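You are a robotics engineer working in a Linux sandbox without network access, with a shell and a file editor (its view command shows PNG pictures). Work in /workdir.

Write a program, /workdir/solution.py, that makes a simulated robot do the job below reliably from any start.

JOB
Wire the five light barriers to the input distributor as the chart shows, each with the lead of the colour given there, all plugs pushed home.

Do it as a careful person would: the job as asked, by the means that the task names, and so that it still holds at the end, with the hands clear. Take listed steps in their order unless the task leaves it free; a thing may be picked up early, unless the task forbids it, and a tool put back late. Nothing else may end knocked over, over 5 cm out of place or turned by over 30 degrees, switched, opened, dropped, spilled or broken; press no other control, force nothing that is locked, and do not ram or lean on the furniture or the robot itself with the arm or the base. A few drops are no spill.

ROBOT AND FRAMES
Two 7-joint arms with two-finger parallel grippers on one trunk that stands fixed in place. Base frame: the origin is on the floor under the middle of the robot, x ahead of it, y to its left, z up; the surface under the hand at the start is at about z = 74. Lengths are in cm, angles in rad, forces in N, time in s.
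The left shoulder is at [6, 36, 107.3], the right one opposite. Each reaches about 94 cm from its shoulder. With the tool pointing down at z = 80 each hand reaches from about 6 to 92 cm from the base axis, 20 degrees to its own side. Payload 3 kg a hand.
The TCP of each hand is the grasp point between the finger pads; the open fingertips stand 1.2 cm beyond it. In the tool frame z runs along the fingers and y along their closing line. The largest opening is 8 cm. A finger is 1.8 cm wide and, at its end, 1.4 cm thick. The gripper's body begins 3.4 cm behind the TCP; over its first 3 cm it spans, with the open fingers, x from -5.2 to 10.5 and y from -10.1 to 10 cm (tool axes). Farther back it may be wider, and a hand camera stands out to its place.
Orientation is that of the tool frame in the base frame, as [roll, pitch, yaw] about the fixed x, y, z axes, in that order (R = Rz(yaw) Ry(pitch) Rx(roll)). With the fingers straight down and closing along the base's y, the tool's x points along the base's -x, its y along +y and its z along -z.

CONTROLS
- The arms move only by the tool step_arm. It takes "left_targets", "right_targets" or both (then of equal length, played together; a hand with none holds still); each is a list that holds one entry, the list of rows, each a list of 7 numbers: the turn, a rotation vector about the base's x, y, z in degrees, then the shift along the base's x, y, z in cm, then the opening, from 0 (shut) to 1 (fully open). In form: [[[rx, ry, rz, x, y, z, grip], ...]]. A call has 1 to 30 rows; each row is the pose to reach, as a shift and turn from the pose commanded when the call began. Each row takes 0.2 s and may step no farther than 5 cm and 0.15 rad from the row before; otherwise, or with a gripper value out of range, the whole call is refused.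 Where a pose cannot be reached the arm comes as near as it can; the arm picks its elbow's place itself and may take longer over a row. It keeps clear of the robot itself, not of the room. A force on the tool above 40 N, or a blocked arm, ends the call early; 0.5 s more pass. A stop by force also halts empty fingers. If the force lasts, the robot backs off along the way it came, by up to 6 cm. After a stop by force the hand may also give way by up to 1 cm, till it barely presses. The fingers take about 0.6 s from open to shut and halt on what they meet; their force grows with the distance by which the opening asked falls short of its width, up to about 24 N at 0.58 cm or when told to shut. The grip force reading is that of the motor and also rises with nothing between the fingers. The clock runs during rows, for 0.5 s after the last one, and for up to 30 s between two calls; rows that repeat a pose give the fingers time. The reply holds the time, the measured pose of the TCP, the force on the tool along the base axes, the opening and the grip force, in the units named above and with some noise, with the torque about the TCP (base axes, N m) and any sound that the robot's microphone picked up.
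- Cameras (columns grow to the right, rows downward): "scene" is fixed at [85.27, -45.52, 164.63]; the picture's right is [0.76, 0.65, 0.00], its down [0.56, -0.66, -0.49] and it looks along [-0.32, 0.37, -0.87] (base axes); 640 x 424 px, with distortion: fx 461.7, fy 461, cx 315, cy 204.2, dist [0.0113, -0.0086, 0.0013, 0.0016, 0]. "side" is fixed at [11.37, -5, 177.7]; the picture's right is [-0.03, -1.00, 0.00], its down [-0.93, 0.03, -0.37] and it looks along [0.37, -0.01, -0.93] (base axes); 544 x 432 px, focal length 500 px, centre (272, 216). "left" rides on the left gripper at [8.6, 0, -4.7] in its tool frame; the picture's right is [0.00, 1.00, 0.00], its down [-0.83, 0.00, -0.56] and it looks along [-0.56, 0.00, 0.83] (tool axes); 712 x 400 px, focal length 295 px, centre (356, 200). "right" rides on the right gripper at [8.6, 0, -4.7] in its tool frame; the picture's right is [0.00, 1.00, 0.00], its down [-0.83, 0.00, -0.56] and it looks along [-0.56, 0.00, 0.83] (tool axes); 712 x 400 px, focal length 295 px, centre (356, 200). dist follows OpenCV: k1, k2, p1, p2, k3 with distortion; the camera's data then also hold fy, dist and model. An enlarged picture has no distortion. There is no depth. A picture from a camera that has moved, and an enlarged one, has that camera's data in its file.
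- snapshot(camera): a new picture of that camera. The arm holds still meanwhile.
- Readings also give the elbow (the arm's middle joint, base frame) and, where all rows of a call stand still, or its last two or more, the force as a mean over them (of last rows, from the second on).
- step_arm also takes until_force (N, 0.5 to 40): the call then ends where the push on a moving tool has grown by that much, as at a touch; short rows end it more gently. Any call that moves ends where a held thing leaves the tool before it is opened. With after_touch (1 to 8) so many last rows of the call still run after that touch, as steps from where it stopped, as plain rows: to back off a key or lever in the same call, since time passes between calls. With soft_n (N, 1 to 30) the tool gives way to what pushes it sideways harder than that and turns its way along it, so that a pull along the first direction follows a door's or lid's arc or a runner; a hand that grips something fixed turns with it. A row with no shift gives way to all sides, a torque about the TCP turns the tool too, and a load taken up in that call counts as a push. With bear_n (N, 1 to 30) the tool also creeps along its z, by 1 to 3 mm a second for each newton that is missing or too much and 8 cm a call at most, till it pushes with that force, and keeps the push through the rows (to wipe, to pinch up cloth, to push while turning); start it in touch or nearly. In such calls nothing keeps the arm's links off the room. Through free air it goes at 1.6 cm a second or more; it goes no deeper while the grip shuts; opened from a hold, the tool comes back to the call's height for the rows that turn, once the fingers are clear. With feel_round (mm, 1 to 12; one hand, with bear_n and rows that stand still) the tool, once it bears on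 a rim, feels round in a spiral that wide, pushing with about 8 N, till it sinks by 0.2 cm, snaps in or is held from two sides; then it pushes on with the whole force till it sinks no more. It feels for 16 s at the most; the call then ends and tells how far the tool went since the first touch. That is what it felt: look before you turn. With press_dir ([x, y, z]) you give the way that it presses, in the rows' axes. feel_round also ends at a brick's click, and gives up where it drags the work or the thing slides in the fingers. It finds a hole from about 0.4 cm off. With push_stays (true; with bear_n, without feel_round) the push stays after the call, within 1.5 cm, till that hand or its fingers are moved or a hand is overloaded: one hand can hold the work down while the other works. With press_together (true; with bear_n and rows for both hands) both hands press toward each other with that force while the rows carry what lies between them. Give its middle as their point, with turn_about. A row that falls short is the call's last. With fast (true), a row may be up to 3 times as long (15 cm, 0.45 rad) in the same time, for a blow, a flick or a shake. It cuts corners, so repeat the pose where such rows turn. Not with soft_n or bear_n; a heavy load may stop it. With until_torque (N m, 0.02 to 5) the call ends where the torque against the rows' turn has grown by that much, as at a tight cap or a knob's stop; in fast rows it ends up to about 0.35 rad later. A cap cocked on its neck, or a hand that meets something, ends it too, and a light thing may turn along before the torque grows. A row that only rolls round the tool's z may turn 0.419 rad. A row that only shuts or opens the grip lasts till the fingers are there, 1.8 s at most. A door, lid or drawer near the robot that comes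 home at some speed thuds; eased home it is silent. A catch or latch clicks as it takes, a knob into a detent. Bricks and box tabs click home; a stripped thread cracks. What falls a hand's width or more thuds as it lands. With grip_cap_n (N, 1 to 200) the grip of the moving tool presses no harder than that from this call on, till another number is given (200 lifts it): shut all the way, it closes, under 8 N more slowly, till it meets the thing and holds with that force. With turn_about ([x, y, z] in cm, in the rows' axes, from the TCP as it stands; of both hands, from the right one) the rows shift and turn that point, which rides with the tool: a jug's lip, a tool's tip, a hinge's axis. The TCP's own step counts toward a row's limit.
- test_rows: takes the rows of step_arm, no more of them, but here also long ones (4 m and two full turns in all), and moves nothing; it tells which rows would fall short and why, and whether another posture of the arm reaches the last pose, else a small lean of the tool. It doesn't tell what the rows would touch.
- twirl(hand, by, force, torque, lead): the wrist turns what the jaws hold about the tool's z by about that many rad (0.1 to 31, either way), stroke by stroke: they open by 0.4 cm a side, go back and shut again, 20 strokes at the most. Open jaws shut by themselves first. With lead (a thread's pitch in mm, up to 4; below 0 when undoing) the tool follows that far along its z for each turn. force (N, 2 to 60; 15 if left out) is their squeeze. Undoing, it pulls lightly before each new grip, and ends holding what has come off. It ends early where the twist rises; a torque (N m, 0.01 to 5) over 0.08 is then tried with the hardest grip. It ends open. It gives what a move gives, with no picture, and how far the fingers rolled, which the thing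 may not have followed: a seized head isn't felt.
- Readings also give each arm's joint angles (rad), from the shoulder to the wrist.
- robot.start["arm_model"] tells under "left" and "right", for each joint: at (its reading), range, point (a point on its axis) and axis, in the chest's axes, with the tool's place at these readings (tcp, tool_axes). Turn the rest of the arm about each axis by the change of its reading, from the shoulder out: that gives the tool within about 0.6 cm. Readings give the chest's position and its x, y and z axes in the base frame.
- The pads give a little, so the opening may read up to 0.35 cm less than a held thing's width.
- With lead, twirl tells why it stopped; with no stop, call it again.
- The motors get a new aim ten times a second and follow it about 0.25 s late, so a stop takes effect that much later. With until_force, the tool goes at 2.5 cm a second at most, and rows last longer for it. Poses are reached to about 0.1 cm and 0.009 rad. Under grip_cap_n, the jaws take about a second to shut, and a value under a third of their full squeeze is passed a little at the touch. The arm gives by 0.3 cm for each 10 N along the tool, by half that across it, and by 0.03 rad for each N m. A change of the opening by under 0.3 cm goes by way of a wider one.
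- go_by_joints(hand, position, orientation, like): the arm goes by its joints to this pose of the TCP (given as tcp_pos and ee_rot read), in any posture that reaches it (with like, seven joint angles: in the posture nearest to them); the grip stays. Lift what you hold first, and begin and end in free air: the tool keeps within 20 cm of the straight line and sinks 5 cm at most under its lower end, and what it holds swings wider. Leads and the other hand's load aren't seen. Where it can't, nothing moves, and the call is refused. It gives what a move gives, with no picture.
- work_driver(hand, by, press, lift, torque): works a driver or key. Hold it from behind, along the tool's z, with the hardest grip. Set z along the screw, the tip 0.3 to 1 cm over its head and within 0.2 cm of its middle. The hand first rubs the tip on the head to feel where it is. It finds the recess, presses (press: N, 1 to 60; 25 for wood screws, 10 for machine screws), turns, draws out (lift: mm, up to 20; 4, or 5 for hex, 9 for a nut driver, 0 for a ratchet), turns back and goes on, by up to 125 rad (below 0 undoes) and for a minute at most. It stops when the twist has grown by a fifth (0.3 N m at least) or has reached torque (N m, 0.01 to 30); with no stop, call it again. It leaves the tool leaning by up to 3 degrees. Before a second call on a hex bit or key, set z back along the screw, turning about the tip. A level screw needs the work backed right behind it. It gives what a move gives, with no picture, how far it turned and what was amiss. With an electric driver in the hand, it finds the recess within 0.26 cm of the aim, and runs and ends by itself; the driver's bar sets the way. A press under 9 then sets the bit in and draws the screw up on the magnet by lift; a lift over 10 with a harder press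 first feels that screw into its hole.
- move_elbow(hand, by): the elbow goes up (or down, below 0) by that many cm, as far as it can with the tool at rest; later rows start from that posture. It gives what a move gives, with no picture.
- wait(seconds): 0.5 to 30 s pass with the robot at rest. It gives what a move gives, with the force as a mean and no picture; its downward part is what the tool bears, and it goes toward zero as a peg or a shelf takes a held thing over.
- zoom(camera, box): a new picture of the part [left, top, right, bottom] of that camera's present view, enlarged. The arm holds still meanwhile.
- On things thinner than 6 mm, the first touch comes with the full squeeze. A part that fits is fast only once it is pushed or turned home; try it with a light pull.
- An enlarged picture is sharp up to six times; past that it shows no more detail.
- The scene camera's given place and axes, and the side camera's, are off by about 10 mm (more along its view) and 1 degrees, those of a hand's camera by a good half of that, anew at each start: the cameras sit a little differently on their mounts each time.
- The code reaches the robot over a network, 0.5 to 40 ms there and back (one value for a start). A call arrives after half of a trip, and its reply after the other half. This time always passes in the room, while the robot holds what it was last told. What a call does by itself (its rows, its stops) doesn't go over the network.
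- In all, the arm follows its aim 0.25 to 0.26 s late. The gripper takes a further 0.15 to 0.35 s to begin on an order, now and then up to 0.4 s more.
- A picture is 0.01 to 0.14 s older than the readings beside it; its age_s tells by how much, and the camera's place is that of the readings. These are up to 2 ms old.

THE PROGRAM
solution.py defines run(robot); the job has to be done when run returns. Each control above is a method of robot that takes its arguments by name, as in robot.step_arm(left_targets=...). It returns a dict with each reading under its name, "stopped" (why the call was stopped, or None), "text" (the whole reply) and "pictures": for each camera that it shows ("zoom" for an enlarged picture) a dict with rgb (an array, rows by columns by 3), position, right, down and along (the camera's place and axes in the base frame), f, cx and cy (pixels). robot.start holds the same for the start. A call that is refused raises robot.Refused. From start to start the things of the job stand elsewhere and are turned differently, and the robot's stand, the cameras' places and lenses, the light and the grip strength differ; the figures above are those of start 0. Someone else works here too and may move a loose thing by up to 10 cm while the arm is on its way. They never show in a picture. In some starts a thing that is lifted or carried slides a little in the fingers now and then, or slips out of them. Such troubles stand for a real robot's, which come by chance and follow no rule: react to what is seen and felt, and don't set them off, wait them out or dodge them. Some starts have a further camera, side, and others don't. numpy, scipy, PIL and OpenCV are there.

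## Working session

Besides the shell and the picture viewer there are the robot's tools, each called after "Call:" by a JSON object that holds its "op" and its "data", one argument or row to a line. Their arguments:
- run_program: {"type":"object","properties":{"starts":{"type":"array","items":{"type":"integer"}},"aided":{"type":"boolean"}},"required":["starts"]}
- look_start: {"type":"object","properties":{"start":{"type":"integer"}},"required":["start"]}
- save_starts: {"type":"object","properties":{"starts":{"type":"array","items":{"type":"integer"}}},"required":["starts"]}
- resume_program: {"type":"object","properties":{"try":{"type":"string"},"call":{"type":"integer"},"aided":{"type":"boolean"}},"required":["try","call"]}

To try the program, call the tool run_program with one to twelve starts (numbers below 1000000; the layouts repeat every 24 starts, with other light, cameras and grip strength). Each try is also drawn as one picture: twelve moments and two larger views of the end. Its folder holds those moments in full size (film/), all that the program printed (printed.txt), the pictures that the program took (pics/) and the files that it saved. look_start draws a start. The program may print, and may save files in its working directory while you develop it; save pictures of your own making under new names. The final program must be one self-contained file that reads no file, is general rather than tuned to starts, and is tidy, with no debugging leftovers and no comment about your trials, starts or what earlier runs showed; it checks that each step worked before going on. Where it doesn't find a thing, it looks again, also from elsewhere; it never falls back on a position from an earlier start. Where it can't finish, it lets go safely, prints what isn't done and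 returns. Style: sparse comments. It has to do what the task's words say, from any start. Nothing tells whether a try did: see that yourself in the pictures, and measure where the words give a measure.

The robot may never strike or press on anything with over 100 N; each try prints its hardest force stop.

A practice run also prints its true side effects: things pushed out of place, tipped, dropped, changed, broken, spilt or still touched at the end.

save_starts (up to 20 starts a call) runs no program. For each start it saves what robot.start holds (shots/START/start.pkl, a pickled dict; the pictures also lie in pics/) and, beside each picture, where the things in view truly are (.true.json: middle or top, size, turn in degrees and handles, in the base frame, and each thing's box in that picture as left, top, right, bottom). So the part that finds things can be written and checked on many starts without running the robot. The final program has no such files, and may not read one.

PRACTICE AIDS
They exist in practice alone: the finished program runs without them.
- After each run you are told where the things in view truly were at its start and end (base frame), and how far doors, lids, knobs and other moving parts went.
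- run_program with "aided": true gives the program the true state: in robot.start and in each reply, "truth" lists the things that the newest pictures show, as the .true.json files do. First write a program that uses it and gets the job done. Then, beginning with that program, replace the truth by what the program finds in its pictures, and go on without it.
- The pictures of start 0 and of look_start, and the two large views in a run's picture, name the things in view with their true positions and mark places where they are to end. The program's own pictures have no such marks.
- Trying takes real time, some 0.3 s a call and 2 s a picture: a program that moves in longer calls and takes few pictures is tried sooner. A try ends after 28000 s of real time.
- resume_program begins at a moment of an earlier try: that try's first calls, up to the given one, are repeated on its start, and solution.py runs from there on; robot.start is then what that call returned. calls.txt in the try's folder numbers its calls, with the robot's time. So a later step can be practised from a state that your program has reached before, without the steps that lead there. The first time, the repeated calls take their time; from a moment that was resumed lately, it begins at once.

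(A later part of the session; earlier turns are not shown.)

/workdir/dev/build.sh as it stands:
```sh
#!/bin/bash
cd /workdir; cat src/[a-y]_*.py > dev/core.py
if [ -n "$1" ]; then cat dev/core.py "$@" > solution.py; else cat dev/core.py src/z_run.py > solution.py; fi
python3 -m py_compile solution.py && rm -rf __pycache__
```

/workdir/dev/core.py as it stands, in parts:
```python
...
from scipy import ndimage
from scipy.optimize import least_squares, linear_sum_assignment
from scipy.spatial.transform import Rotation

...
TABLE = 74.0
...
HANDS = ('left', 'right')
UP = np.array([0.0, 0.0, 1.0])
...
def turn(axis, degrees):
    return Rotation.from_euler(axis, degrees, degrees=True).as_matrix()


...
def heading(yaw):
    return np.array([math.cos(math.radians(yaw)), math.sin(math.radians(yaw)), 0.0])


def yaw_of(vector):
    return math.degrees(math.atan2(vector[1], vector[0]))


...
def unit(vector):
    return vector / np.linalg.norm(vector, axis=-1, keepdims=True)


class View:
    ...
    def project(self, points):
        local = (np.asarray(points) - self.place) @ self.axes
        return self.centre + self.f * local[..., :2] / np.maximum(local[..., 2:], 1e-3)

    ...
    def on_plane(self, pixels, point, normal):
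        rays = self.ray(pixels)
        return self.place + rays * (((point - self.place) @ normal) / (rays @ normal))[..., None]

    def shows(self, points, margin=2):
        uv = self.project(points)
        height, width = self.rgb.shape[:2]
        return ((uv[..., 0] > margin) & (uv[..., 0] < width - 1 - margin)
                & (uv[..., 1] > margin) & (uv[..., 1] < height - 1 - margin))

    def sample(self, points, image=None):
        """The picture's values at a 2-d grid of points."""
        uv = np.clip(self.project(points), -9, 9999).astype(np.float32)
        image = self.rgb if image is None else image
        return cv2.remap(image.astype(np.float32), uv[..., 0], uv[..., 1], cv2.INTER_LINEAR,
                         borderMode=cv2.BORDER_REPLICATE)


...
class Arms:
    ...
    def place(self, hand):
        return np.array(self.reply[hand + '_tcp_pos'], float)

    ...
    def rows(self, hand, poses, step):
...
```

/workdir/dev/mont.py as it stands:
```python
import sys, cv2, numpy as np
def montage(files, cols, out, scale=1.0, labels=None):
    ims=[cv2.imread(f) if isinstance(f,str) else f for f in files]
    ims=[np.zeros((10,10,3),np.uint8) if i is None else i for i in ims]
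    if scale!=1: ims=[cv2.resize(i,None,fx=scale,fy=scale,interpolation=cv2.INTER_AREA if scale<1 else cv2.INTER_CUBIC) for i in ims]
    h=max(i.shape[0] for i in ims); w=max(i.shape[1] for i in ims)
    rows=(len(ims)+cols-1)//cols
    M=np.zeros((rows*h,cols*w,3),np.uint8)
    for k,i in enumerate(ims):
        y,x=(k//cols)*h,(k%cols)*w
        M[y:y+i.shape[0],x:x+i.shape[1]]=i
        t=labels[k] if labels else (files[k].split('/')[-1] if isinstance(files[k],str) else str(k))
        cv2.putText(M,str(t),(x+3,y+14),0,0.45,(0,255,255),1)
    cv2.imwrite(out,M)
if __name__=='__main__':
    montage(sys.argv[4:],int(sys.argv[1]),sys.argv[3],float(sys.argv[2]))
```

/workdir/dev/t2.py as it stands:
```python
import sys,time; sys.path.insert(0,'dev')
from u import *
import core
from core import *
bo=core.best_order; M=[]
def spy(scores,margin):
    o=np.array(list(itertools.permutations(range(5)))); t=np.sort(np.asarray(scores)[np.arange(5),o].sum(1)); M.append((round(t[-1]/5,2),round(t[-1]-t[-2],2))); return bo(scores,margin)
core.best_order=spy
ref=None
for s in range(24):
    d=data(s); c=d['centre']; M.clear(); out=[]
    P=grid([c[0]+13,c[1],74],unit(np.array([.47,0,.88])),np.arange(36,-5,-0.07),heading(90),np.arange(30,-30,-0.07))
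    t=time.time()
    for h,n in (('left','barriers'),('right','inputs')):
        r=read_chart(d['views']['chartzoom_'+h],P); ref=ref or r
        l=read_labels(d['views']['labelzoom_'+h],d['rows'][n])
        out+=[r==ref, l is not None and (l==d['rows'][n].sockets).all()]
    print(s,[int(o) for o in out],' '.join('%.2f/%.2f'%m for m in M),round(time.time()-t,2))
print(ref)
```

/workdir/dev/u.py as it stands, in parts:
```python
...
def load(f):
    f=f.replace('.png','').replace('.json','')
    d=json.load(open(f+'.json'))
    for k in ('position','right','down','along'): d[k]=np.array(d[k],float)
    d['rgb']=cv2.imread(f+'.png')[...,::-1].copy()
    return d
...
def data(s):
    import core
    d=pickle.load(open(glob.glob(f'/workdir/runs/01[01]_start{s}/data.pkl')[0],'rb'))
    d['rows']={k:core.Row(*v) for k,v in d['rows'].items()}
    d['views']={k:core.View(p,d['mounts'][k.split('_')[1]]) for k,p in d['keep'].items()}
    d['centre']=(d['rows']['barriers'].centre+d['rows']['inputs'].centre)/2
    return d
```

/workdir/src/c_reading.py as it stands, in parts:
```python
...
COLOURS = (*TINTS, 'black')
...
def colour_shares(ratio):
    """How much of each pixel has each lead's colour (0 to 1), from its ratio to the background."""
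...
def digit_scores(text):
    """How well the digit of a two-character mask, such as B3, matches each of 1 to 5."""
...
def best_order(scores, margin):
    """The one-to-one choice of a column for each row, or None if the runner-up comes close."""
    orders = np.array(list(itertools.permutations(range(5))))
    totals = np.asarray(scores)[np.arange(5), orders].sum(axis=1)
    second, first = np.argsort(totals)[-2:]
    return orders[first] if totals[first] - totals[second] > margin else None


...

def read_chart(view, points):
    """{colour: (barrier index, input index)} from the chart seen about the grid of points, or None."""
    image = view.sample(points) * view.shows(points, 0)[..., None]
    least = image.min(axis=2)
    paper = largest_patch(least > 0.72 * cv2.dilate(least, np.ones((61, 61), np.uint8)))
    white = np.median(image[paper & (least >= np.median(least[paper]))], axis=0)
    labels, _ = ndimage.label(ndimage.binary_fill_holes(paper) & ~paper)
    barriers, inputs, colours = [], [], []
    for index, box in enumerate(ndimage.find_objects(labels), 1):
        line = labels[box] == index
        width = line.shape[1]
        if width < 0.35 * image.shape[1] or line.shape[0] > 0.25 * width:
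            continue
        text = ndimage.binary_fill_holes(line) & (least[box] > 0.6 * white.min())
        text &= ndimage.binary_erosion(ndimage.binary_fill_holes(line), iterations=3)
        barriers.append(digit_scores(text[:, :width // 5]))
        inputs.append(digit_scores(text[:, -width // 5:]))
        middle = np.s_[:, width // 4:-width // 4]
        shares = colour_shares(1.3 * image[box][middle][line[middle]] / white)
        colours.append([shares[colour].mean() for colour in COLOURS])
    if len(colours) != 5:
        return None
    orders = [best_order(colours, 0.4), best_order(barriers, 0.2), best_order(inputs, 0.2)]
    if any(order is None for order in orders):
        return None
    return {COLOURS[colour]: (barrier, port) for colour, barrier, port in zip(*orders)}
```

View /workdir/view/m.png

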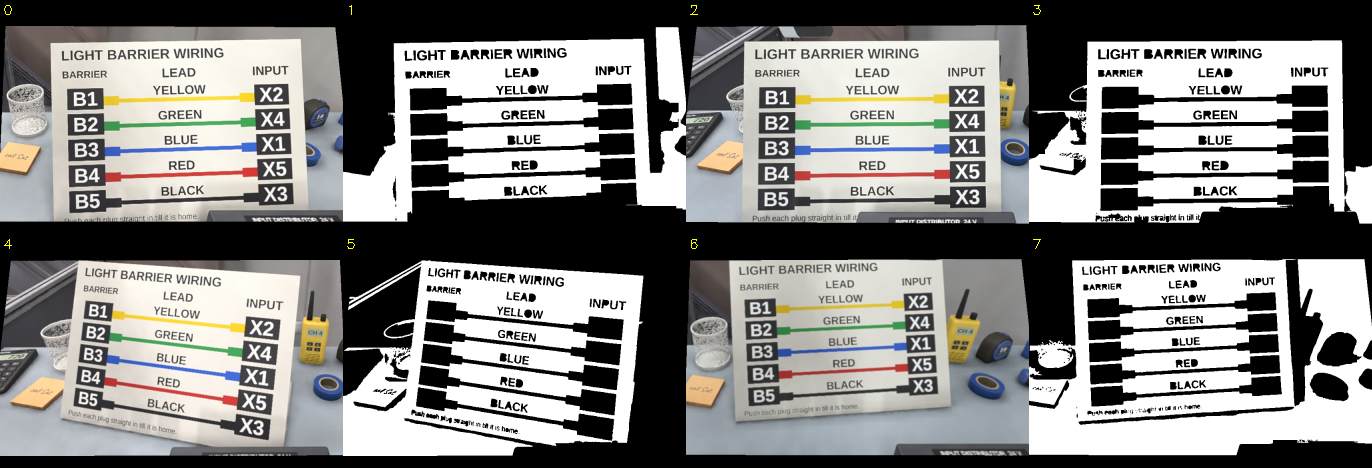

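```bash
cd /workdir; python3 - <<'E'
import re
s=open('src/c_reading.py').read()
i=s.index('def read_chart')
s=s[:i]+'''def read_chart(view, points):
    """{colour: (barrier index, input index)} from the chart seen about the grid of points, or None."""
    image = view.sample(points) * view.shows(points, 0)[..., None]
    paper = cv2.dilate(cv2.blur(image, (3, 3)), np.ones((61, 61), np.uint8)) + 1
    ratio = image / paper
    labels, _ = ndimage.label(ratio.min(axis=2) < 0.58)
    barriers, inputs, colours = [], [], []
    for index, box in enumerate(ndimage.find_objects(labels), 1):
        line = labels[box] == index
        height, width = line.shape
        if width < 0.3 * image.shape[1] or height > 0.35 * width:
            continue
        text = ndimage.binary_fill_holes(line) & ~line
        ends = digit_scores(text[:, :width // 5]), digit_scores(text[:, -width // 5:])
        if min(ends[0].max(), ends[1].max()) > 0.5:
            middle = np.s_[:, width // 4:-width // 4]
            shares = colour_shares(1.3 * ratio[box][middle][line[middle]])
            barriers.append(ends[0])
            inputs.append(ends[1])
            colours.append([shares[colour].mean() for colour in COLOURS])
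    if len(colours) != 5:
        return None
    orders = [best_order(colours, 0.4), best_order(barriers, 0.2), best_order(inputs, 0.2)]
    if any(order is None for order in orders):
        return None
    return {COLOURS[colour]: (int(barrier), int(port)) for colour, barrier, port in zip(*orders)}
'''
open('src/c_reading.py','w').write(s)
E
dev/build.sh dev/e5.py; sed -i 's/np.arange(36,-5,-0.07)/np.arange(36,-9,-0.07)/' dev/t2.py; python3 dev/t2.py | cut -c1-100
```

```text
0 [1, 1, 1, 1] 0.94/1.84 0.91/0.85 0.90/0.75 0.91/0.85 0.93/1.80 0.92/0.85 0.93/0.81 0.92/0.74 0.45
1 [1, 1, 1, 1] 0.95/1.86 0.93/0.82 0.90/0.79 0.90/0.84 0.94/1.85 0.91/0.85 0.89/0.69 0.91/0.83 0.41
2 [1, 1, 1, 1] 0.93/1.80 0.91/0.75 0.93/0.83 0.90/0.83 0.92/1.77 0.91/0.84 0.91/0.85 0.91/0.84 0.39
3 [1, 1, 1, 1] 0.94/1.83 0.86/0.62 0.85/0.67 0.74/0.48 0.92/1.78 0.88/0.68 0.86/0.72 0.89/0.83 0.42
4 [1, 1, 1, 1] 0.93/1.82 0.90/0.76 0.91/0.81 0.87/0.80 0.93/1.82 0.90/0.84 0.90/0.73 0.92/0.88 0.39
5 [1, 1, 1, 1] 0.93/1.81 0.89/0.78 0.89/0.72 0.88/0.78 0.95/1.87 0.88/0.75 0.88/0.76 0.92/0.85 0.41
6 [1, 1, 1, 1] 0.93/1.80 0.91/0.86 0.91/0.79 0.88/0.80 0.92/1.74 0.92/0.83 0.92/0.81 0.90/0.82 0.37
7 [1, 1, 1, 1] 0.94/1.83 0.89/0.78 0.90/0.74 0.90/0.77 0.91/1.76 0.91/0.85 0.90/0.80 0.89/0.78 0.42
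8 [1, 1, 1, 1] 0.92/1.79 0.91/0.80 0.92/0.84 0.90/0.77 0.91/1.77 0.89/0.72 0.91/0.82 0.91/0.85 0.4
9 [1, 1, 1, 1] 0.93/1.82 0.90/0.80 0.92/0.80 0.88/0.83 0.92/1.80 0.91/0.82 0.91/0.86 0.91/0.80 0.41
10 [1, 1, 1, 1] 0.92/1.79 0.88/0.75 0.90/0.82 0.74/0.55 0.95/1.87 0.88/0.74 0.88/0.77 0.90/0.82 0.39
11 [1, 1, 1, 1] 0.92/1.80 0.88/0.75 0.89/0.72 0.89/0.81 0.90/1.75 0.92/0.80 0.88/0.74 0.90/0.84 0.47
12 [1, 1, 1, 1] 0.92/1.79 0.81/0.57 0.83/0.61 0.90/0.78 0.93/1.81 0.80/0.52 0.82/0.60 0.90/0.83 0.41
13 [1, 1, 1, 1] 0.94/1.88 0.89/0.78 0.89/0.77 0.90/0.85 0.95/1.89 0.87/0.74 0.89/0.79 0.92/0.82 0.46
14 [1, 1, 1, 1] 0.92/1.78 0.88/0.79 0.88/0.66 0.86/0.74 0.93/1.80 0.90/0.78 0.89/0.79 0.92/0.87 0.45
15 [1, 1, 1, 1] 0.91/1.76 0.86/0.63 0.85/0.65 0.87/0.82 0.91/1.77 0.89/0.74 0.89/0.77 0.91/0.79 0.49
16 [1, 1, 1, 1] 0.92/1.81 0.91/0.80 0.88/0.77 0.89/0.81 0.95/1.84 0.91/0.83 0.89/0.79 0.92/0.83 0.44
17 [1, 1, 1, 1] 0.91/1.77 0.88/0.74 0.89/0.84 0.89/0.84 0.94/1.83 0.86/0.68 0.85/0.68 0.91/0.85 0.42
18 [1, 1, 1, 1] 0.91/1.77 0.91/0.86 0.90/0.83 0.91/0.85 0.92/1.80 0.88/0.76 0.89/0.74 0.92/0.83 0.41
19 [1, 1, 1, 1] 0.91/1.77 0.90/0.80 0.91/0.84 0.88/0.82 0.93/1.81 0.90/0.75 0.91/0.81 0.91/0.80 0.41
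20 [1, 1, 1, 1] 0.93/1.81 0.91/0.77 0.91/0.82 0.91/0.82 0.93/1.83 0.90/0.77 0.90/0.81 0.92/0.82 0.45
21 [1, 1, 1, 1] 0.93/1.81 0.86/0.67 0.89/0.78 0.91/0.82 0.91/1.77 0.89/0.74 0.88/0.74 0.89/0.76 0.42
22 [1, 1, 1, 1] 0.89/1.72 0.83/0.61 0.85/0.69 0.87/0.77 0.93/1.82 0.87/0.71 0.80/0.50 0.91/0.78 0.45
23 [1, 1, 1, 1] 0.90/1.75 0.87/0.72 0.88/0.74 0.87/0.74 0.90/1.74 0.90/0.80 0.89/0.77 0.90/0.83 0.49
{'yellow': (0, 1), 'green': (1, 3), 'blue': (2, 0), 'red': (3, 4), 'black': (4, 2)}
```

```bash
cd /workdir; python3 - <<'E'
s=open('src/a_head.py').read()
s=s.replace("from scipy.optimize import least_squares, linear_sum_assignment\n","from scipy.optimize import least_squares, minimize\nfrom scipy.sparse import csgraph, csr_matrix\n")
open('src/a_head.py','w').write(s)
E
cat > src/d_bench.py <<'E'


# ---------------------------------------------------------------- bench

CELL = 0.2
BENCH_DEPTH, BENCH_LEFT, BENCH_RIGHT = 29.6, 49.0, -53.0
HOUSING_HEIGHT = 8.0


def box_corners(origin, axes, *spans):
    return origin + np.array(list(itertools.product(*spans))) @ np.transpose(axes)


def fill_hull(image, pixels, value):
    hull = cv2.convexHull(np.round(np.clip(pixels, -9999, 9999) * 16).astype(np.int32))
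    cv2.fillConvexPoly(image, hull, value, shift=4)


class Bench:
    """The frame at the foot of the devices' faces (inward, leftward, up) and maps laid out in it."""

    corner = np.array([-42.0, -60.0])
    shape = (300, 600)

    def __init__(self, rows):
        self.rows = rows
        self.yaw = float(np.mean([row.yaw for row in rows.values()]))
        self.axes = turn('z', self.yaw)
        self.origin = np.array([*np.mean([row.centre[:2] for row in rows.values()], axis=0), TABLE])
        self.solids = []
        for row in rows.values():
            foot, axes, half = np.array([*row.centre[:2], TABLE]), turn('z', row.yaw), 2 * row.pitch
            self.solids.append(box_corners(foot, axes, (0, 7), (-half - 2.4, half + 2.4), (0, HOUSING_HEIGHT)))
            self.solids.append(box_corners(foot, axes, (0, 7), (-half - 4.5, half + 4.5), (0, 1.2)))
        self.cells = self.world(np.dstack([*self.corner[:, None, None] + CELL * np.indices(self.shape),
                                           np.zeros(self.shape)]))
        inward, leftward, _ = np.moveaxis(self.local(self.cells), -1, 0)
        self.heights = np.where((leftward > BENCH_LEFT) | (leftward < BENCH_RIGHT), 60.0,
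                                np.clip(10 * (inward - 11.5), 0, 30)).astype(np.float32)
        for solid in self.solids[::-1]:
            self.draw(self.heights, solid, float(solid[:, 2].max() - TABLE))

    def world(self, places):
        return self.origin + np.asarray(places, float) @ self.axes.T

    def local(self, points):
        return (np.asarray(points, float) - self.origin) @ self.axes

    def index(self, points):
        cells = np.rint((self.local(points)[..., :2] - self.corner) / CELL).astype(int)
        return np.clip(cells[..., 0], 0, self.shape[0] - 1), np.clip(cells[..., 1], 0, self.shape[1] - 1)

    def draw(self, image, points, value):
        fill_hull(image, ((self.local(points)[:, :2] - self.corner) / CELL)[:, ::-1], value)

    def carries(self, points):
        inward, leftward, _ = np.moveaxis(self.local(points), -1, 0)
        return (inward > -BENCH_DEPTH) & (inward < 7) & (leftward < BENCH_LEFT) & (leftward > BENCH_RIGHT)
E
cat > src/e_plugs.py <<'E'


# ---------------------------------------------------------------- plugs

PLUG_RADIUS, PLUG_LENGTH, NOSE_LENGTH = 0.75, 6.1, 1.25
CABLE_RADIUS, CABLE_LENGTH = 0.22, 49.0
NOSE, COLLAR, BODY, HALO = 1, 2, 3, 4
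# Convex parts of a plug, each with (distance from the tip, radius) of its rings.
PLUG_PARTS = ((NOSE, ((0, 0.38), (0.15, 0.5), (1.25, 0.5))), (COLLAR, ((1.25, 0.75), (2.45, 0.75))),
              (BODY, ((2.45, 0.75), (4.9, 0.75), (5.3, 0.45))), (BODY, ((5.3, 0.45), (6.1, 0.32))))
CIRCLE = np.array([[math.cos(a), math.sin(a)] for a in np.linspace(0, 2 * math.pi, 20, endpoint=False)])


class Plug:
    def __init__(self, colour, tip, direction):
        self.colour, self.tip, self.direction = colour, np.asarray(tip, float), direction
        self.yaw = yaw_of(direction)
        self.side = heading(self.yaw + 90)
        self.middle = self.at(3.5)
        self.quality = 0.0

    def at(self, distance):
        return self.tip - distance * self.direction

    def moved(self, along=0.0, aside=0.0, swing=0.0, rise=0.0, nod=0.0):
        """Shifted, with the tip then swung and raised by so many cm about the middle."""
        direction = unit(3.5 * self.direction + swing * self.side + nod * UP)
        middle = self.middle + along * self.direction + aside * self.side + rise * UP
        return Plug(self.colour, middle + 3.5 * direction, direction)

    def parts(self, margin=0.0):
        (a, b, c), (x, y, _) = self.direction, self.side
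        circle = CIRCLE @ np.array([self.side, [-c * y, c * x, a * y - b * x]])
        return [(kind, np.concatenate([self.at(s) + (radius + margin) * circle for s, radius in rings]))
                for kind, rings in PLUG_PARTS]


class Evidence:
    """What a view shows of the leads: the colour shares of its pixels, and which of them count."""

    def __init__(self, view, bench, hidden=()):
        self.view = view
        height, width = view.rgb.shape[:2]
        pixels = np.dstack(np.meshgrid(np.arange(width), np.arange(height)))
        valid = bench.carries(view.on_plane(pixels, bench.origin + 0.5 * UP, UP)).astype(np.uint8)
        for solid in (*bench.solids, *hidden):
            if ((solid - view.place) @ view.axes[:, 2]).min() > 1:
                fill_hull(valid, view.project(solid), 0)
        self.valid = valid > 0
        rgb = cv2.GaussianBlur(view.rgb.astype(np.float32), (0, 0), 0.6)
        table = rgb[self.valid if valid.sum() > 5000 else np.ones_like(self.valid)][::7]
        ratio = rgb / (np.median(table, axis=0) + 1)
        grey = cv2.resize(np.where(self.valid, ratio.mean(axis=2), 1), None, fx=0.25, fy=0.25,
                          interpolation=cv2.INTER_AREA)
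        size = 1 + 2 * int(0.45 * view.f / max(view.place[2] - TABLE, 8))
        level = cv2.blur(cv2.morphologyEx(grey, cv2.MORPH_CLOSE, np.ones((size, size))), (size, size))
        self.shares = colour_shares(ratio / np.clip(cv2.resize(level, (width, height)), 0.6, 1.5)[..., None])
        for share in self.shares.values():
            share *= self.valid


class Matcher:
    """Compares poses near that of a plug with the evidence."""

    def __init__(self, evidence, plug, reach=5.0):
        self.view = view = evidence.view
        pixels = view.project(box_corners(plug.middle, np.eye(3), (-reach, reach), (-reach, reach), (-1, 1)))
        low = np.maximum(pixels.min(axis=0), -30)
        high = np.maximum(np.minimum(pixels.max(axis=0), np.add(view.rgb.shape[1::-1], 30)), low + 10)
        self.scale = max(1.0, 16 * ((plug.middle - view.place) @ view.axes[:, 2]) / view.f)
        self.low, size = low, tuple(np.minimum((high - low) * self.scale, 700).astype(int))
        warp = np.column_stack([self.scale * np.eye(2), -self.scale * low])
        self.own, self.dark, self.valid = (
            cv2.warpAffine(image.astype(np.float32), warp, size)
            for image in (evidence.shares[plug.colour], evidence.shares['black'], evidence.valid))
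        self.gains = {NOSE: self.dark - 0.5 * self.valid, BODY: self.own - 0.5 * self.valid,
                      COLLAR: -np.maximum(self.own, 0.4 * self.dark)}
        self.area = np.count_nonzero(self.draw(plug)) + 1

    def draw(self, plug, halo=False):
        labels = np.zeros(self.own.shape, np.uint8)
        parts = sorted(plug.parts(), key=lambda part: -np.linalg.norm(part[1][0] + part[1][-10] - 2 * self.view.place))
        if halo:
            parts = [(HALO, points) for _, points in plug.parts(0.7)] + parts
        for kind, points in parts:
            fill_hull(labels, (self.view.project(points) - self.low) * self.scale, kind)
        return labels

    def score(self, plug):
        labels = self.draw(plug)
        return sum(float(gain[labels == kind].sum()) for kind, gain in self.gains.items()) / self.area

    def fit(self, plug, freedoms=('along', 'aside', 'swing'), step=0.4, stiffness=0.0):
        def posed(values):
            return plug.moved(**dict(zip(freedoms, values)))

        values = np.zeros(len(freedoms))
        for size in (step, -step / 2):
            simplex = values + size * np.vstack([np.zeros(len(values)), np.eye(len(values))])
            values = minimize(lambda v: stiffness * (v @ v) - self.score(posed(v)), values, method='Nelder-Mead',
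                              options=dict(initial_simplex=simplex, xatol=0.02, fatol=0.002, maxfev=120)).x
        return self.judge(posed(values))

    def judge(self, plug):
        """Gives the plug its quality, which is near 1 where the picture shows all its parts."""
        labels = self.draw(plug, halo=True)

        def mean(image, kind, unseen):
            part = labels == kind
            return float((image[part].sum() + 3 * unseen) / (self.valid[part].sum() + 3))

        seen = self.valid[labels == BODY].sum() / (np.count_nonzero(labels == BODY) + 1)
        plug.quality = min(1.0, 2 * seen) * (
            mean(self.own, BODY, 0) - 0.6 * mean(self.own, HALO, 0) - 0.5 * mean(self.own, COLLAR, 0)
            - 0.4 * (1 - mean(self.dark, NOSE, 0.5)))
        return plug


def find_plugs(evidence, bench, colour, region):
    """Plugs of that colour that lie on the bench, in the region of its map."""
    level = bench.cells + PLUG_RADIUS * UP
    share = evidence.view.sample(level, evidence.shares[colour]) * evidence.view.shows(level)
    disc = cv2.getStructuringElement(cv2.MORPH_ELLIPSE, (5, 5))
    thick = cv2.GaussianBlur(cv2.morphologyEx(share, cv2.MORPH_OPEN, disc), (0, 0), 0.8 / CELL)
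    peaks = np.argwhere((thick > 0.2) & (thick == ndimage.maximum_filter(thick, 9)) & region)
    found = []
    for peak in sorted(map(tuple, peaks), key=lambda cell: -thick[cell])[:8]:
        guesses = [Plug(colour, level[peak] + 3.8 * heading(yaw), heading(yaw)) for yaw in range(0, 360, 15)]
        matcher = Matcher(evidence, guesses[0])
        guess = max(guesses, key=matcher.score)
        if matcher.judge(guess).quality > 0.1:
            found.append(matcher.fit(guess))
    return found
E
dev/build.sh dev/e5.py; cat > dev/t4.py <<'E'
import sys,time; sys.path.insert(0,'dev')
from u import *
from core import *
good=[];bad=[]
for s in range(24):
    d=data(s); b=Bench(d['rows']); t=time.time(); F=[]
    lw=b.local(b.cells)[...,1]
    for h,sg in (('left',1),('right',-1)):
        e=Evidence(d['views']['survey_'+h],b)
        for c in COLOURS: F+=find_plugs(e,b,c,sg*lw>-6)
    t=time.time()-t
    T=[x for x in d['truth0']+d['truth'] if 'plug' in x['name']]; seen=set(); line=''
    for p in F:
        x=min((x for x in T if x['name'].startswith(p.colour)),key=lambda x:math.dist(x['centre'],p.at(2.65)))
        e=p.at(2.65)-x['centre']; dy=(p.yaw-x['yaw'])%180-90
        if np.linalg.norm(e)<1: good.append((p.quality,e@p.direction,e@p.side,dy,COLOURS.index(p.colour),s)); seen.add(tuple(x['centre']))
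        else: bad.append((p.quality,)); line+=' %s %.2f %s'%(p.colour,p.quality,b.local(p.middle)[:2].round())
    print(s,len(seen),round(t,2),line)
g=np.array(good)
for k in range(5):
    x=g[g[:,4]==k]; print(COLOURS[k],'q',np.percentile(x[:,0],[0,5,50]),'mean',x[:,1:4].mean(0),'sd',x[:,1:4].std(0),'max',abs(x[:,1:4]).max(0))
print(g[np.argsort(g[:,0])[:6]])
E
python3 dev/t4.py
```

```text
0 10 1.72 
1 10 1.88 
2 10 1.7 
3 10 1.78  black 0.13 [-15. -28.]
4 10 1.91  black -0.01 [ 7. 45.] black 0.18 [-25. -17.]
5 10 1.89 
6 10 1.66 
7 10 1.96  black 0.51 [ 7. 48.] black 0.19 [-19. -23.]
8 10 1.55 
9 10 1.76  black 0.28 [-21. -30.]
10 10 1.55 
11 10 1.46 
12 10 1.38  black 0.22 [-17. -24.] black 0.20 [-18. -19.]
13 10 1.44 
14 10 1.67  black 0.15 [-1. 22.] black 0.14 [-24. -23.] black 0.19 [-16. -28.]
15 10 1.64  black 0.17 [-25. -22.]
16 10 2.09  black 0.00 [ -1. -20.] black 0.17 [-26. -24.]
17 10 1.57 
18 10 1.72  black 0.22 [-16. -25.] black 0.23 [-17. -22.] black 0.14 [-26. -24.]
19 10 1.88  black 0.17 [-26. -23.]
20 10 1.71  black 0.23 [ -1. -14.] black 0.43 [ -0. -18.]
21 10 1.54  black 0.21 [-17. -23.]
22 10 1.45 
23 10 1.97 
red q [0.69 0.71 0.78] mean [-0.05 -0.01  0.24] sd [0.12 0.13 0.85] max [0.4  0.31 1.74]
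yellow q [0.75 0.77 0.82] mean [-0.03 -0.02 -0.16] sd [0.11 0.12 1.44] max [0.3  0.24 8.71]
green q [0.67 0.69 0.76] mean [-0.06 -0.03  0.15] sd [0.13 0.12 1.01] max [0.38 0.3  2.65]
blue q [0.76 0.77 0.82] mean [-0.07 -0.01  0.19] sd [0.11 0.1  0.55] max [0.3  0.23 1.42]
black q [0.61 0.63 0.7 ] mean [-0.08 -0.01  0.57] sd [0.11 0.13 4.42] max [ 0.37  0.3  30.45]
[[ 0.61 -0.14 -0.07  0.74  4.   22.  ]
 [ 0.63 -0.26  0.12 -0.67  4.    9.  ]
 [ 0.63  0.03 -0.    0.53  4.   17.  ]
 [ 0.63 -0.07 -0.21 -0.42  4.    5.  ]
 [ 0.64  0.07  0.    0.36  4.   20.  ]
 [ 0.65 -0.01  0.17  0.36  4.    7.  ]]
```

```bash
cd /workdir; cat > src/f_layout.py <<'E'


# ---------------------------------------------------------------- layout

def cheapest_paths(cost, start):
    """The cost of the way from a cell to each other cell of a map, and each cell's predecessor."""
    nodes = np.arange(cost.size).reshape(cost.shape)
    pairs = [(nodes[:, :-1], nodes[:, 1:], 1), (nodes[:-1], nodes[1:], 1),
             (nodes[:-1, :-1], nodes[1:, 1:], 1.41), (nodes[:-1, 1:], nodes[1:, :-1], 1.41)]
    first, second = (np.concatenate([pair[k].ravel() for pair in pairs]) for k in (0, 1))
    steps = np.concatenate([np.full(pair[0].size, pair[2] * CELL / 2) for pair in pairs])
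    graph = csr_matrix((steps * (cost.flat[first] + cost.flat[second]), (first, second)), (cost.size,) * 2)
    return csgraph.dijkstra(graph, directed=False, indices=nodes[start], return_predecessors=True)


class Layout:
    """Where the loose plugs and the cables lie, from several views of the bench."""

    def __init__(self, bench, views, seated):
        self.bench, self.seated = bench, seated
        hidden = [np.concatenate([points for _, points in plug.parts(0.3)]) for plug in seated]
        evidences = [Evidence(view, bench, hidden) for view in views]
        level = bench.cells + 0.3 * UP
        distances = np.array([np.where(e.view.shows(level, 15) & (e.view.sample(level, e.valid) > 0.5), 0, 100)
                              + np.linalg.norm(level - e.view.place, axis=2) for e in evidences])
        inside = bench.local(level)[..., 0] < 4
        found = [plug for evidence, distance in zip(evidences, distances) for colour in self.unfinished()
                 for plug in find_plugs(evidence, bench, colour, inside & (distance < distances.min(axis=0) + 4))]
        self.loose = []
        for plug in sorted(found, key=lambda plug: -plug.quality):
            if (plug.quality > 0.42 and len(self.ends(plug.colour)) < 2
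                    and all(math.dist(plug.middle, other.middle) > (3 if other.colour == plug.colour else 1.1)
                            for other in self.loose)):
                self.loose.append(plug)
        for evidence, plug in itertools.product(evidences, self.loose):
            for kind, points in plug.parts(0.3):
                fill_hull(evidence.shares[plug.colour], evidence.view.project(points), 0)
                if kind != BODY:
                    fill_hull(evidence.shares['black'], evidence.view.project(points), 0)
        self.cables = {colour: np.choose(distances.argmin(axis=0), [e.view.sample(level, e.shares[colour])
                                                                    * e.view.shows(level) for e in evidences])
                       for colour in COLOURS}
        self.any_cable = np.max(list(self.cables.values()), axis=0)
        self.cable_distance = CELL * ndimage.distance_transform_edt(self.any_cable < 0.45)
        self.traces = {colour: self.trace(colour) for colour in self.unfinished() if self.ends(colour)}

    def unfinished(self):
        return [colour for colour in COLOURS if sum(plug.colour == colour for plug in self.seated) < 2]

    def ends(self, colour):
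        return [plug for plug in self.loose + self.seated if plug.colour == colour]

    def missing(self):
        return [colour for colour in COLOURS if len(self.ends(colour)) < 2]

    def other_end(self, plug):
        return next((other for other in self.ends(plug.colour) if other is not plug), None)

    def trace(self, colour):
        """The cable's course from the first of its known ends to the second, or as far as it is seen."""
        boots = [self.bench.index(plug.at(PLUG_LENGTH + 0.3)) for plug in self.ends(colour)]
        own = np.clip(1.5 * self.cables[colour], 0, 1)
        costs, before = cheapest_paths(1 + (1 - own) * (14 - 9 * np.clip(1.5 * self.any_cable, 0, 1)), boots[0])
        if len(boots) == 2:
            path = [np.ravel_multi_index(boots[1], own.shape)]
        else:
            away = np.linalg.norm(self.bench.cells - self.bench.cells[boots[0]], axis=2)
            path = [np.argmax(3.5 * away.ravel() - costs)]
        while before[path[-1]] >= 0:
            path.append(before[path[-1]])
        return self.bench.cells.reshape(-1, 3)[path[::-1]]

    def lying_over(self, colour):
        """The colours of the other leads that cross on top of this one."""
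        cells = self.bench.index(self.traces[colour])
        return {other for other in COLOURS if other != colour
                and np.clip(self.cables[other][cells] - self.cables[colour][cells] - 0.1, 0, 1).sum() > 0.5}

    def heights(self, without):
        """A map of how high the solid things stand, but for one plug."""
        heights = self.bench.heights.copy()
        for plug in self.loose + self.seated:
            if plug is not without:
                top = np.zeros_like(heights)
                for _, points in plug.parts():
                    self.bench.draw(top, points, float(points[:, 2].max() - TABLE))
                np.maximum(heights, top, out=heights)
        return heights
E
dev/build.sh dev/e5.py; cat >> dev/u.py <<'E'
BGR={'red':(0,0,220),'green':(0,160,0),'blue':(230,80,0),'yellow':(0,200,220),'black':(0,0,0)}
def draw_layout(L,sc=1.5):
    import core
    b=L.bench; im=np.full((*b.shape,3),230.)
    im[b.heights>0]=190
    for c,m in L.cables.items(): im=im*(1-m[...,None])+m[...,None]*np.array(BGR[c])
    im=im.astype(np.uint8)
    for p in L.loose+L.seated:
        for k,pts in p.parts(): b.draw(im,pts,BGR[p.colour] if k==3 else (255,255,255) if k==2 else (0,0,0))
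    for c,t in L.traces.items(): im[b.index(t[::4])]=(255,0,255)
    return im[::-1,::-1][60:250,50:560].copy()
E
cat > dev/t5.py <<'E'
import sys,time; sys.path.insert(0,'dev')
from u import *
from core import *
ims=[];LS={}
for s in range(24):
    d=data(s); b=Bench(d['rows']); t=time.time()
    L=Layout(b,[d['views']['survey_'+h] for h in HANDS],[])
    print(s,len(L.loose),round(time.time()-t,2),{c:L.lying_over(c) for c in COLOURS if L.lying_over(c)})
    if s in (1,3,7,9,10,14,19,20,21,22,23,4): ims.append(draw_layout(L))
    LS[s]=L
pickle.dump(LS,open('/tmp/layouts.pkl','wb'))
montage(ims,3,'view/m.png')
E
python3 dev/t5.py
```

```text
0 10 2.58 {'black': {'yellow'}}
1 10 2.89 {'red': {'yellow'}}
2 10 2.96 {'red': {'black'}, 'yellow': {'black'}, 'green': {'black'}}
3 10 3.01 {'red': {'black'}, 'green': {'black'}, 'black': {'blue'}}
4 10 2.95 {'green': {'yellow', 'black'}, 'black': {'blue'}}
5 10 2.8 {'red': {'yellow'}, 'green': {'red', 'black'}}
6 10 2.96 {'black': {'blue'}}
7 10 2.99 {'yellow': {'blue'}, 'green': {'blue', 'black'}, 'blue': {'black'}}
8 10 3.15 {'green': {'red', 'black'}}
9 10 2.68 {'yellow': {'red', 'black'}, 'blue': {'black'}}
10 10 2.75 {'green': {'red', 'black'}, 'black': {'blue'}}
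11 10 2.93 {}
12 10 3.05 {'green': {'red', 'black'}}
13 10 3.07 {'red': {'green'}, 'yellow': {'black'}, 'green': {'black'}}
14 10 3.06 {'yellow': {'green'}, 'green': {'yellow', 'black'}}
15 10 2.75 {'green': {'yellow', 'black'}, 'black': {'yellow', 'red'}}
16 10 3.14 {'green': {'black'}, 'black': {'green', 'red'}}
17 10 3.18 {'red': {'green', 'black'}, 'yellow': {'green', 'black'}, 'green': {'black'}, 'black': {'green'}}
18 10 3.31 {'green': {'black'}, 'blue': {'black'}}
19 10 3.35 {'red': {'yellow', 'black'}, 'black': {'blue'}}
20 10 3.44 {'red': {'green', 'black'}, 'green': {'yellow', 'black'}}
21 10 3.03 {'red': {'green', 'black'}, 'blue': {'black'}}
22 10 2.72 {'green': {'black'}}
23 10 3.12 {'red': {'black'}, 'green': {'red', 'black'}}
```

View /workdir/view/m.png

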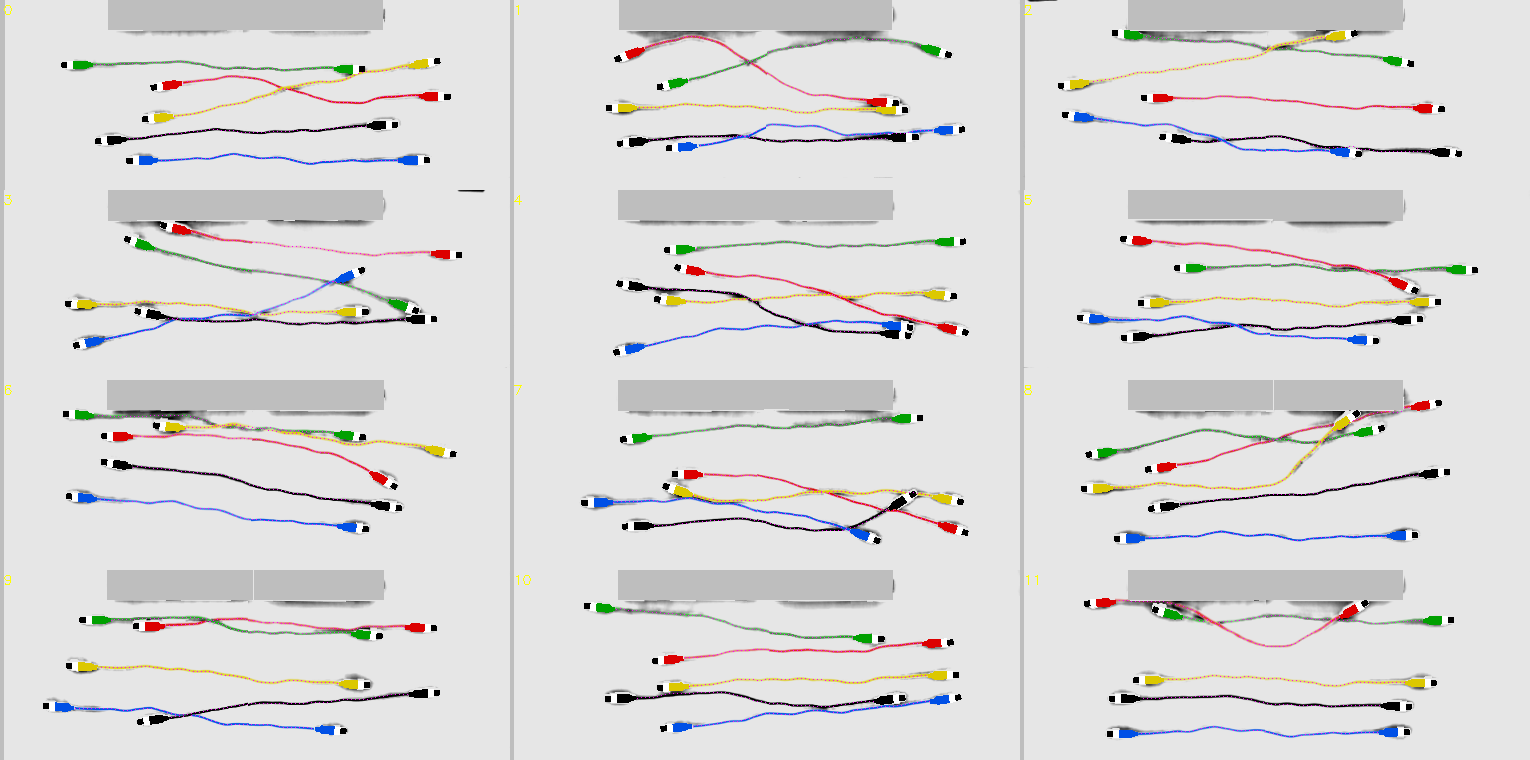

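```bash
cd /workdir; python3 - <<'E'
import pickle,numpy as np
d=pickle.load(open('shots/0/start.pkl','rb'))
for h in ('left','right'):
    m=d['arm_model'][h]
    print({k:(v if k!='joints' else None) for k,v in m.items()} if isinstance(m,dict) else type(m))
    for j in (m['joints'] if 'joints' in m else []): print(j)
print(d.keys())
E
grep -h "sound\|heard" runs/007_start0/printed.txt | head -3 | cut -c1-400; cat runs/008_start1/printed.txt | cut -c1-330
```

```text
{'at': [0.31852, 0.32812, 0.04259, 1.74446, -0.01571, 1.06936, 0.36634], 'range': [[-2.86234, 2.86234], [-1.72788, 1.72788], [-2.86234, 2.86234], [0.10472, 3.03687], [-2.86234, 2.86234], [-0.57596, 3.12414], [-3.64774, 2.07694]], 'point': [[6.0, 36.0, 0.0], [6.0, 36.0, 0.0], [15.67, 32.81, 29.91], [22.97, 30.03, 27.26], [58.16, 16.67, 16.04], [58.16, 16.67, 16.04], [66.37, 13.52, 5.34]], 'axis': [[0.0, 0.0, -1.0], [0.3131, 0.9497, 0.0], [-0.306, 0.1009, -0.9467], [0.3512, 0.9362, -0.0137], [-0.8187, 0.3142, 0.4806], [0.3583, 0.9336, 0.0], [-0.0002, 0.0001, 1.0]], 'slides': [False, False, False, False, False, False, False], 'tcp': [66.38, 13.52, -4.66], 'tool_axes': [[-1.0, 0.0, -0.0002], [0.0, 1.0, -0.0001], [0.0002, -0.0001, -1.0]]}
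{'at': [0.00349, -0.25447, 0.01815, 2.37784, 0.00541, 1.01857, 0.01815], 'range': [[-2.86234, 2.86234], [-1.72788, 1.72788], [-2.86234, 2.86234], [0.10472, 3.03687], [-2.86234, 2.86234], [-0.57596, 3.12414], [-3.64774, 2.07694]], 'point': [[6.0, -36.0, 0.0], [6.0, -36.0, 0.0], [-1.96, -36.03, 30.58], [6.03, -35.85, 32.66], [43.04, -35.13, 19.53], [43.04, -35.13, 19.53], [51.83, -34.97, 8.83]], 'axis': [[0.0, 0.0, 1.0], [-0.0034, 1.0, 0.0], [-0.2518, -0.0009, 0.9678], [-0.021, 0.9998, -0.0046], [0.8511, 0.0155, -0.5248], [-0.0182, 0.9998, 0.0], [-0.0002, 0.0, -1.0]], 'slides': [False, False, False, False, False, False, False], 'tcp': [51.83, -34.97, -1.17], 'tool_axes': [[-1.0, -0.0001, 0.0002], [-0.0001, 1.0, 0.0], [-0.0002, 0.0, -1.0]]}
dict_keys(['stopped', 'text', 'clock', 'left_tcp_pos', 'left_ee_rot', 'left_ft_force', 'left_torque', 'left_grip_width', 'left_grip_force', 'left_joint angles', 'left_elbow', 'right_tcp_pos', 'right_ee_rot', 'right_ft_force', 'right_torque', 'right_grip_width', 'right_grip_force', 'right_joint angles', 'right_elbow', 'chest position', 'chest axes', 'pictures', 'arm_model'])
in 45.5 [62.87, 19.01, 78.75] [-3.136, 0.002, -3.14] F [-8.8, -6.4, 1.0] T [-0.01, 0.01, -0.12] w 1.39 24.0 None ['heard: snap']
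out 52.2 [61.93, 19.04, 78.83] [3.138, 0.003, -3.136] F [0.9, -4.9, -0.6] T [-0.05, -0.01, -0.18] w 1.39 23.7 None ['heard: pop']
feel 67.7 [62.98, 18.99, 78.82] [-3.14, -0.014, -3.142] F [-2.2, -0.4, -0.3] T [0.0, -0.06, 0.0] w 1.39 24.0 stopped in row 5 (left hand): it sank and bears again, or is held from two sides; the commanded pose is now the measured one ['the left tool went since the first touch: [1.29, -0.3, 0.03]', 'heard: snap', 'stopped in row 5 (left hand): it sank and bears again, or is held from two sides; the
[55, 8, 75.3] 100 0 {'stopped': None, 'every row is in reach': '', 'pictures': {}} every row is in reach
[55, 8, 75.3] 115 0  every row is in reach
[55, 8, 75.3] 130 0  every row is in reach
[55, 8, 75.3] 150 0  left hand would fall short: row 6, 7 (row 6: joint 7 at its end (1 is at the shoulder); short by 8.9 cm and 0.279 rad; another posture of the arm reaches the last pose)
[72, 8, 75.3] 115 0  every row is in reach
[72, 8, 75.3] 130 0  left hand would fall short: row 6 (row 6: joint 7 at its end (1 is at the shoulder); short by 3.8 cm and 0.035 rad; another posture of the arm reaches the last pose)
[76, -1, 78.7] 0 0  every row is in reach
[78, -1, 78.7] 0 0  left hand would fall short: row 2 (row 2: the arm is stretched; short by 1.9 cm and 0.0 rad; no clear posture reaches the last pose from here; it does with the tool turned by [0.0, -0.524, 0.0] rad about the base axes)
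[78, -1, 78.7] 0 -6  every row is in reach
[80, -1, 78.7] 0 -12  every row is in reach
[28, 20, 100] 90 0  every row is in reach
[55, 0, 75.3] -170 0  every row is in reach
```

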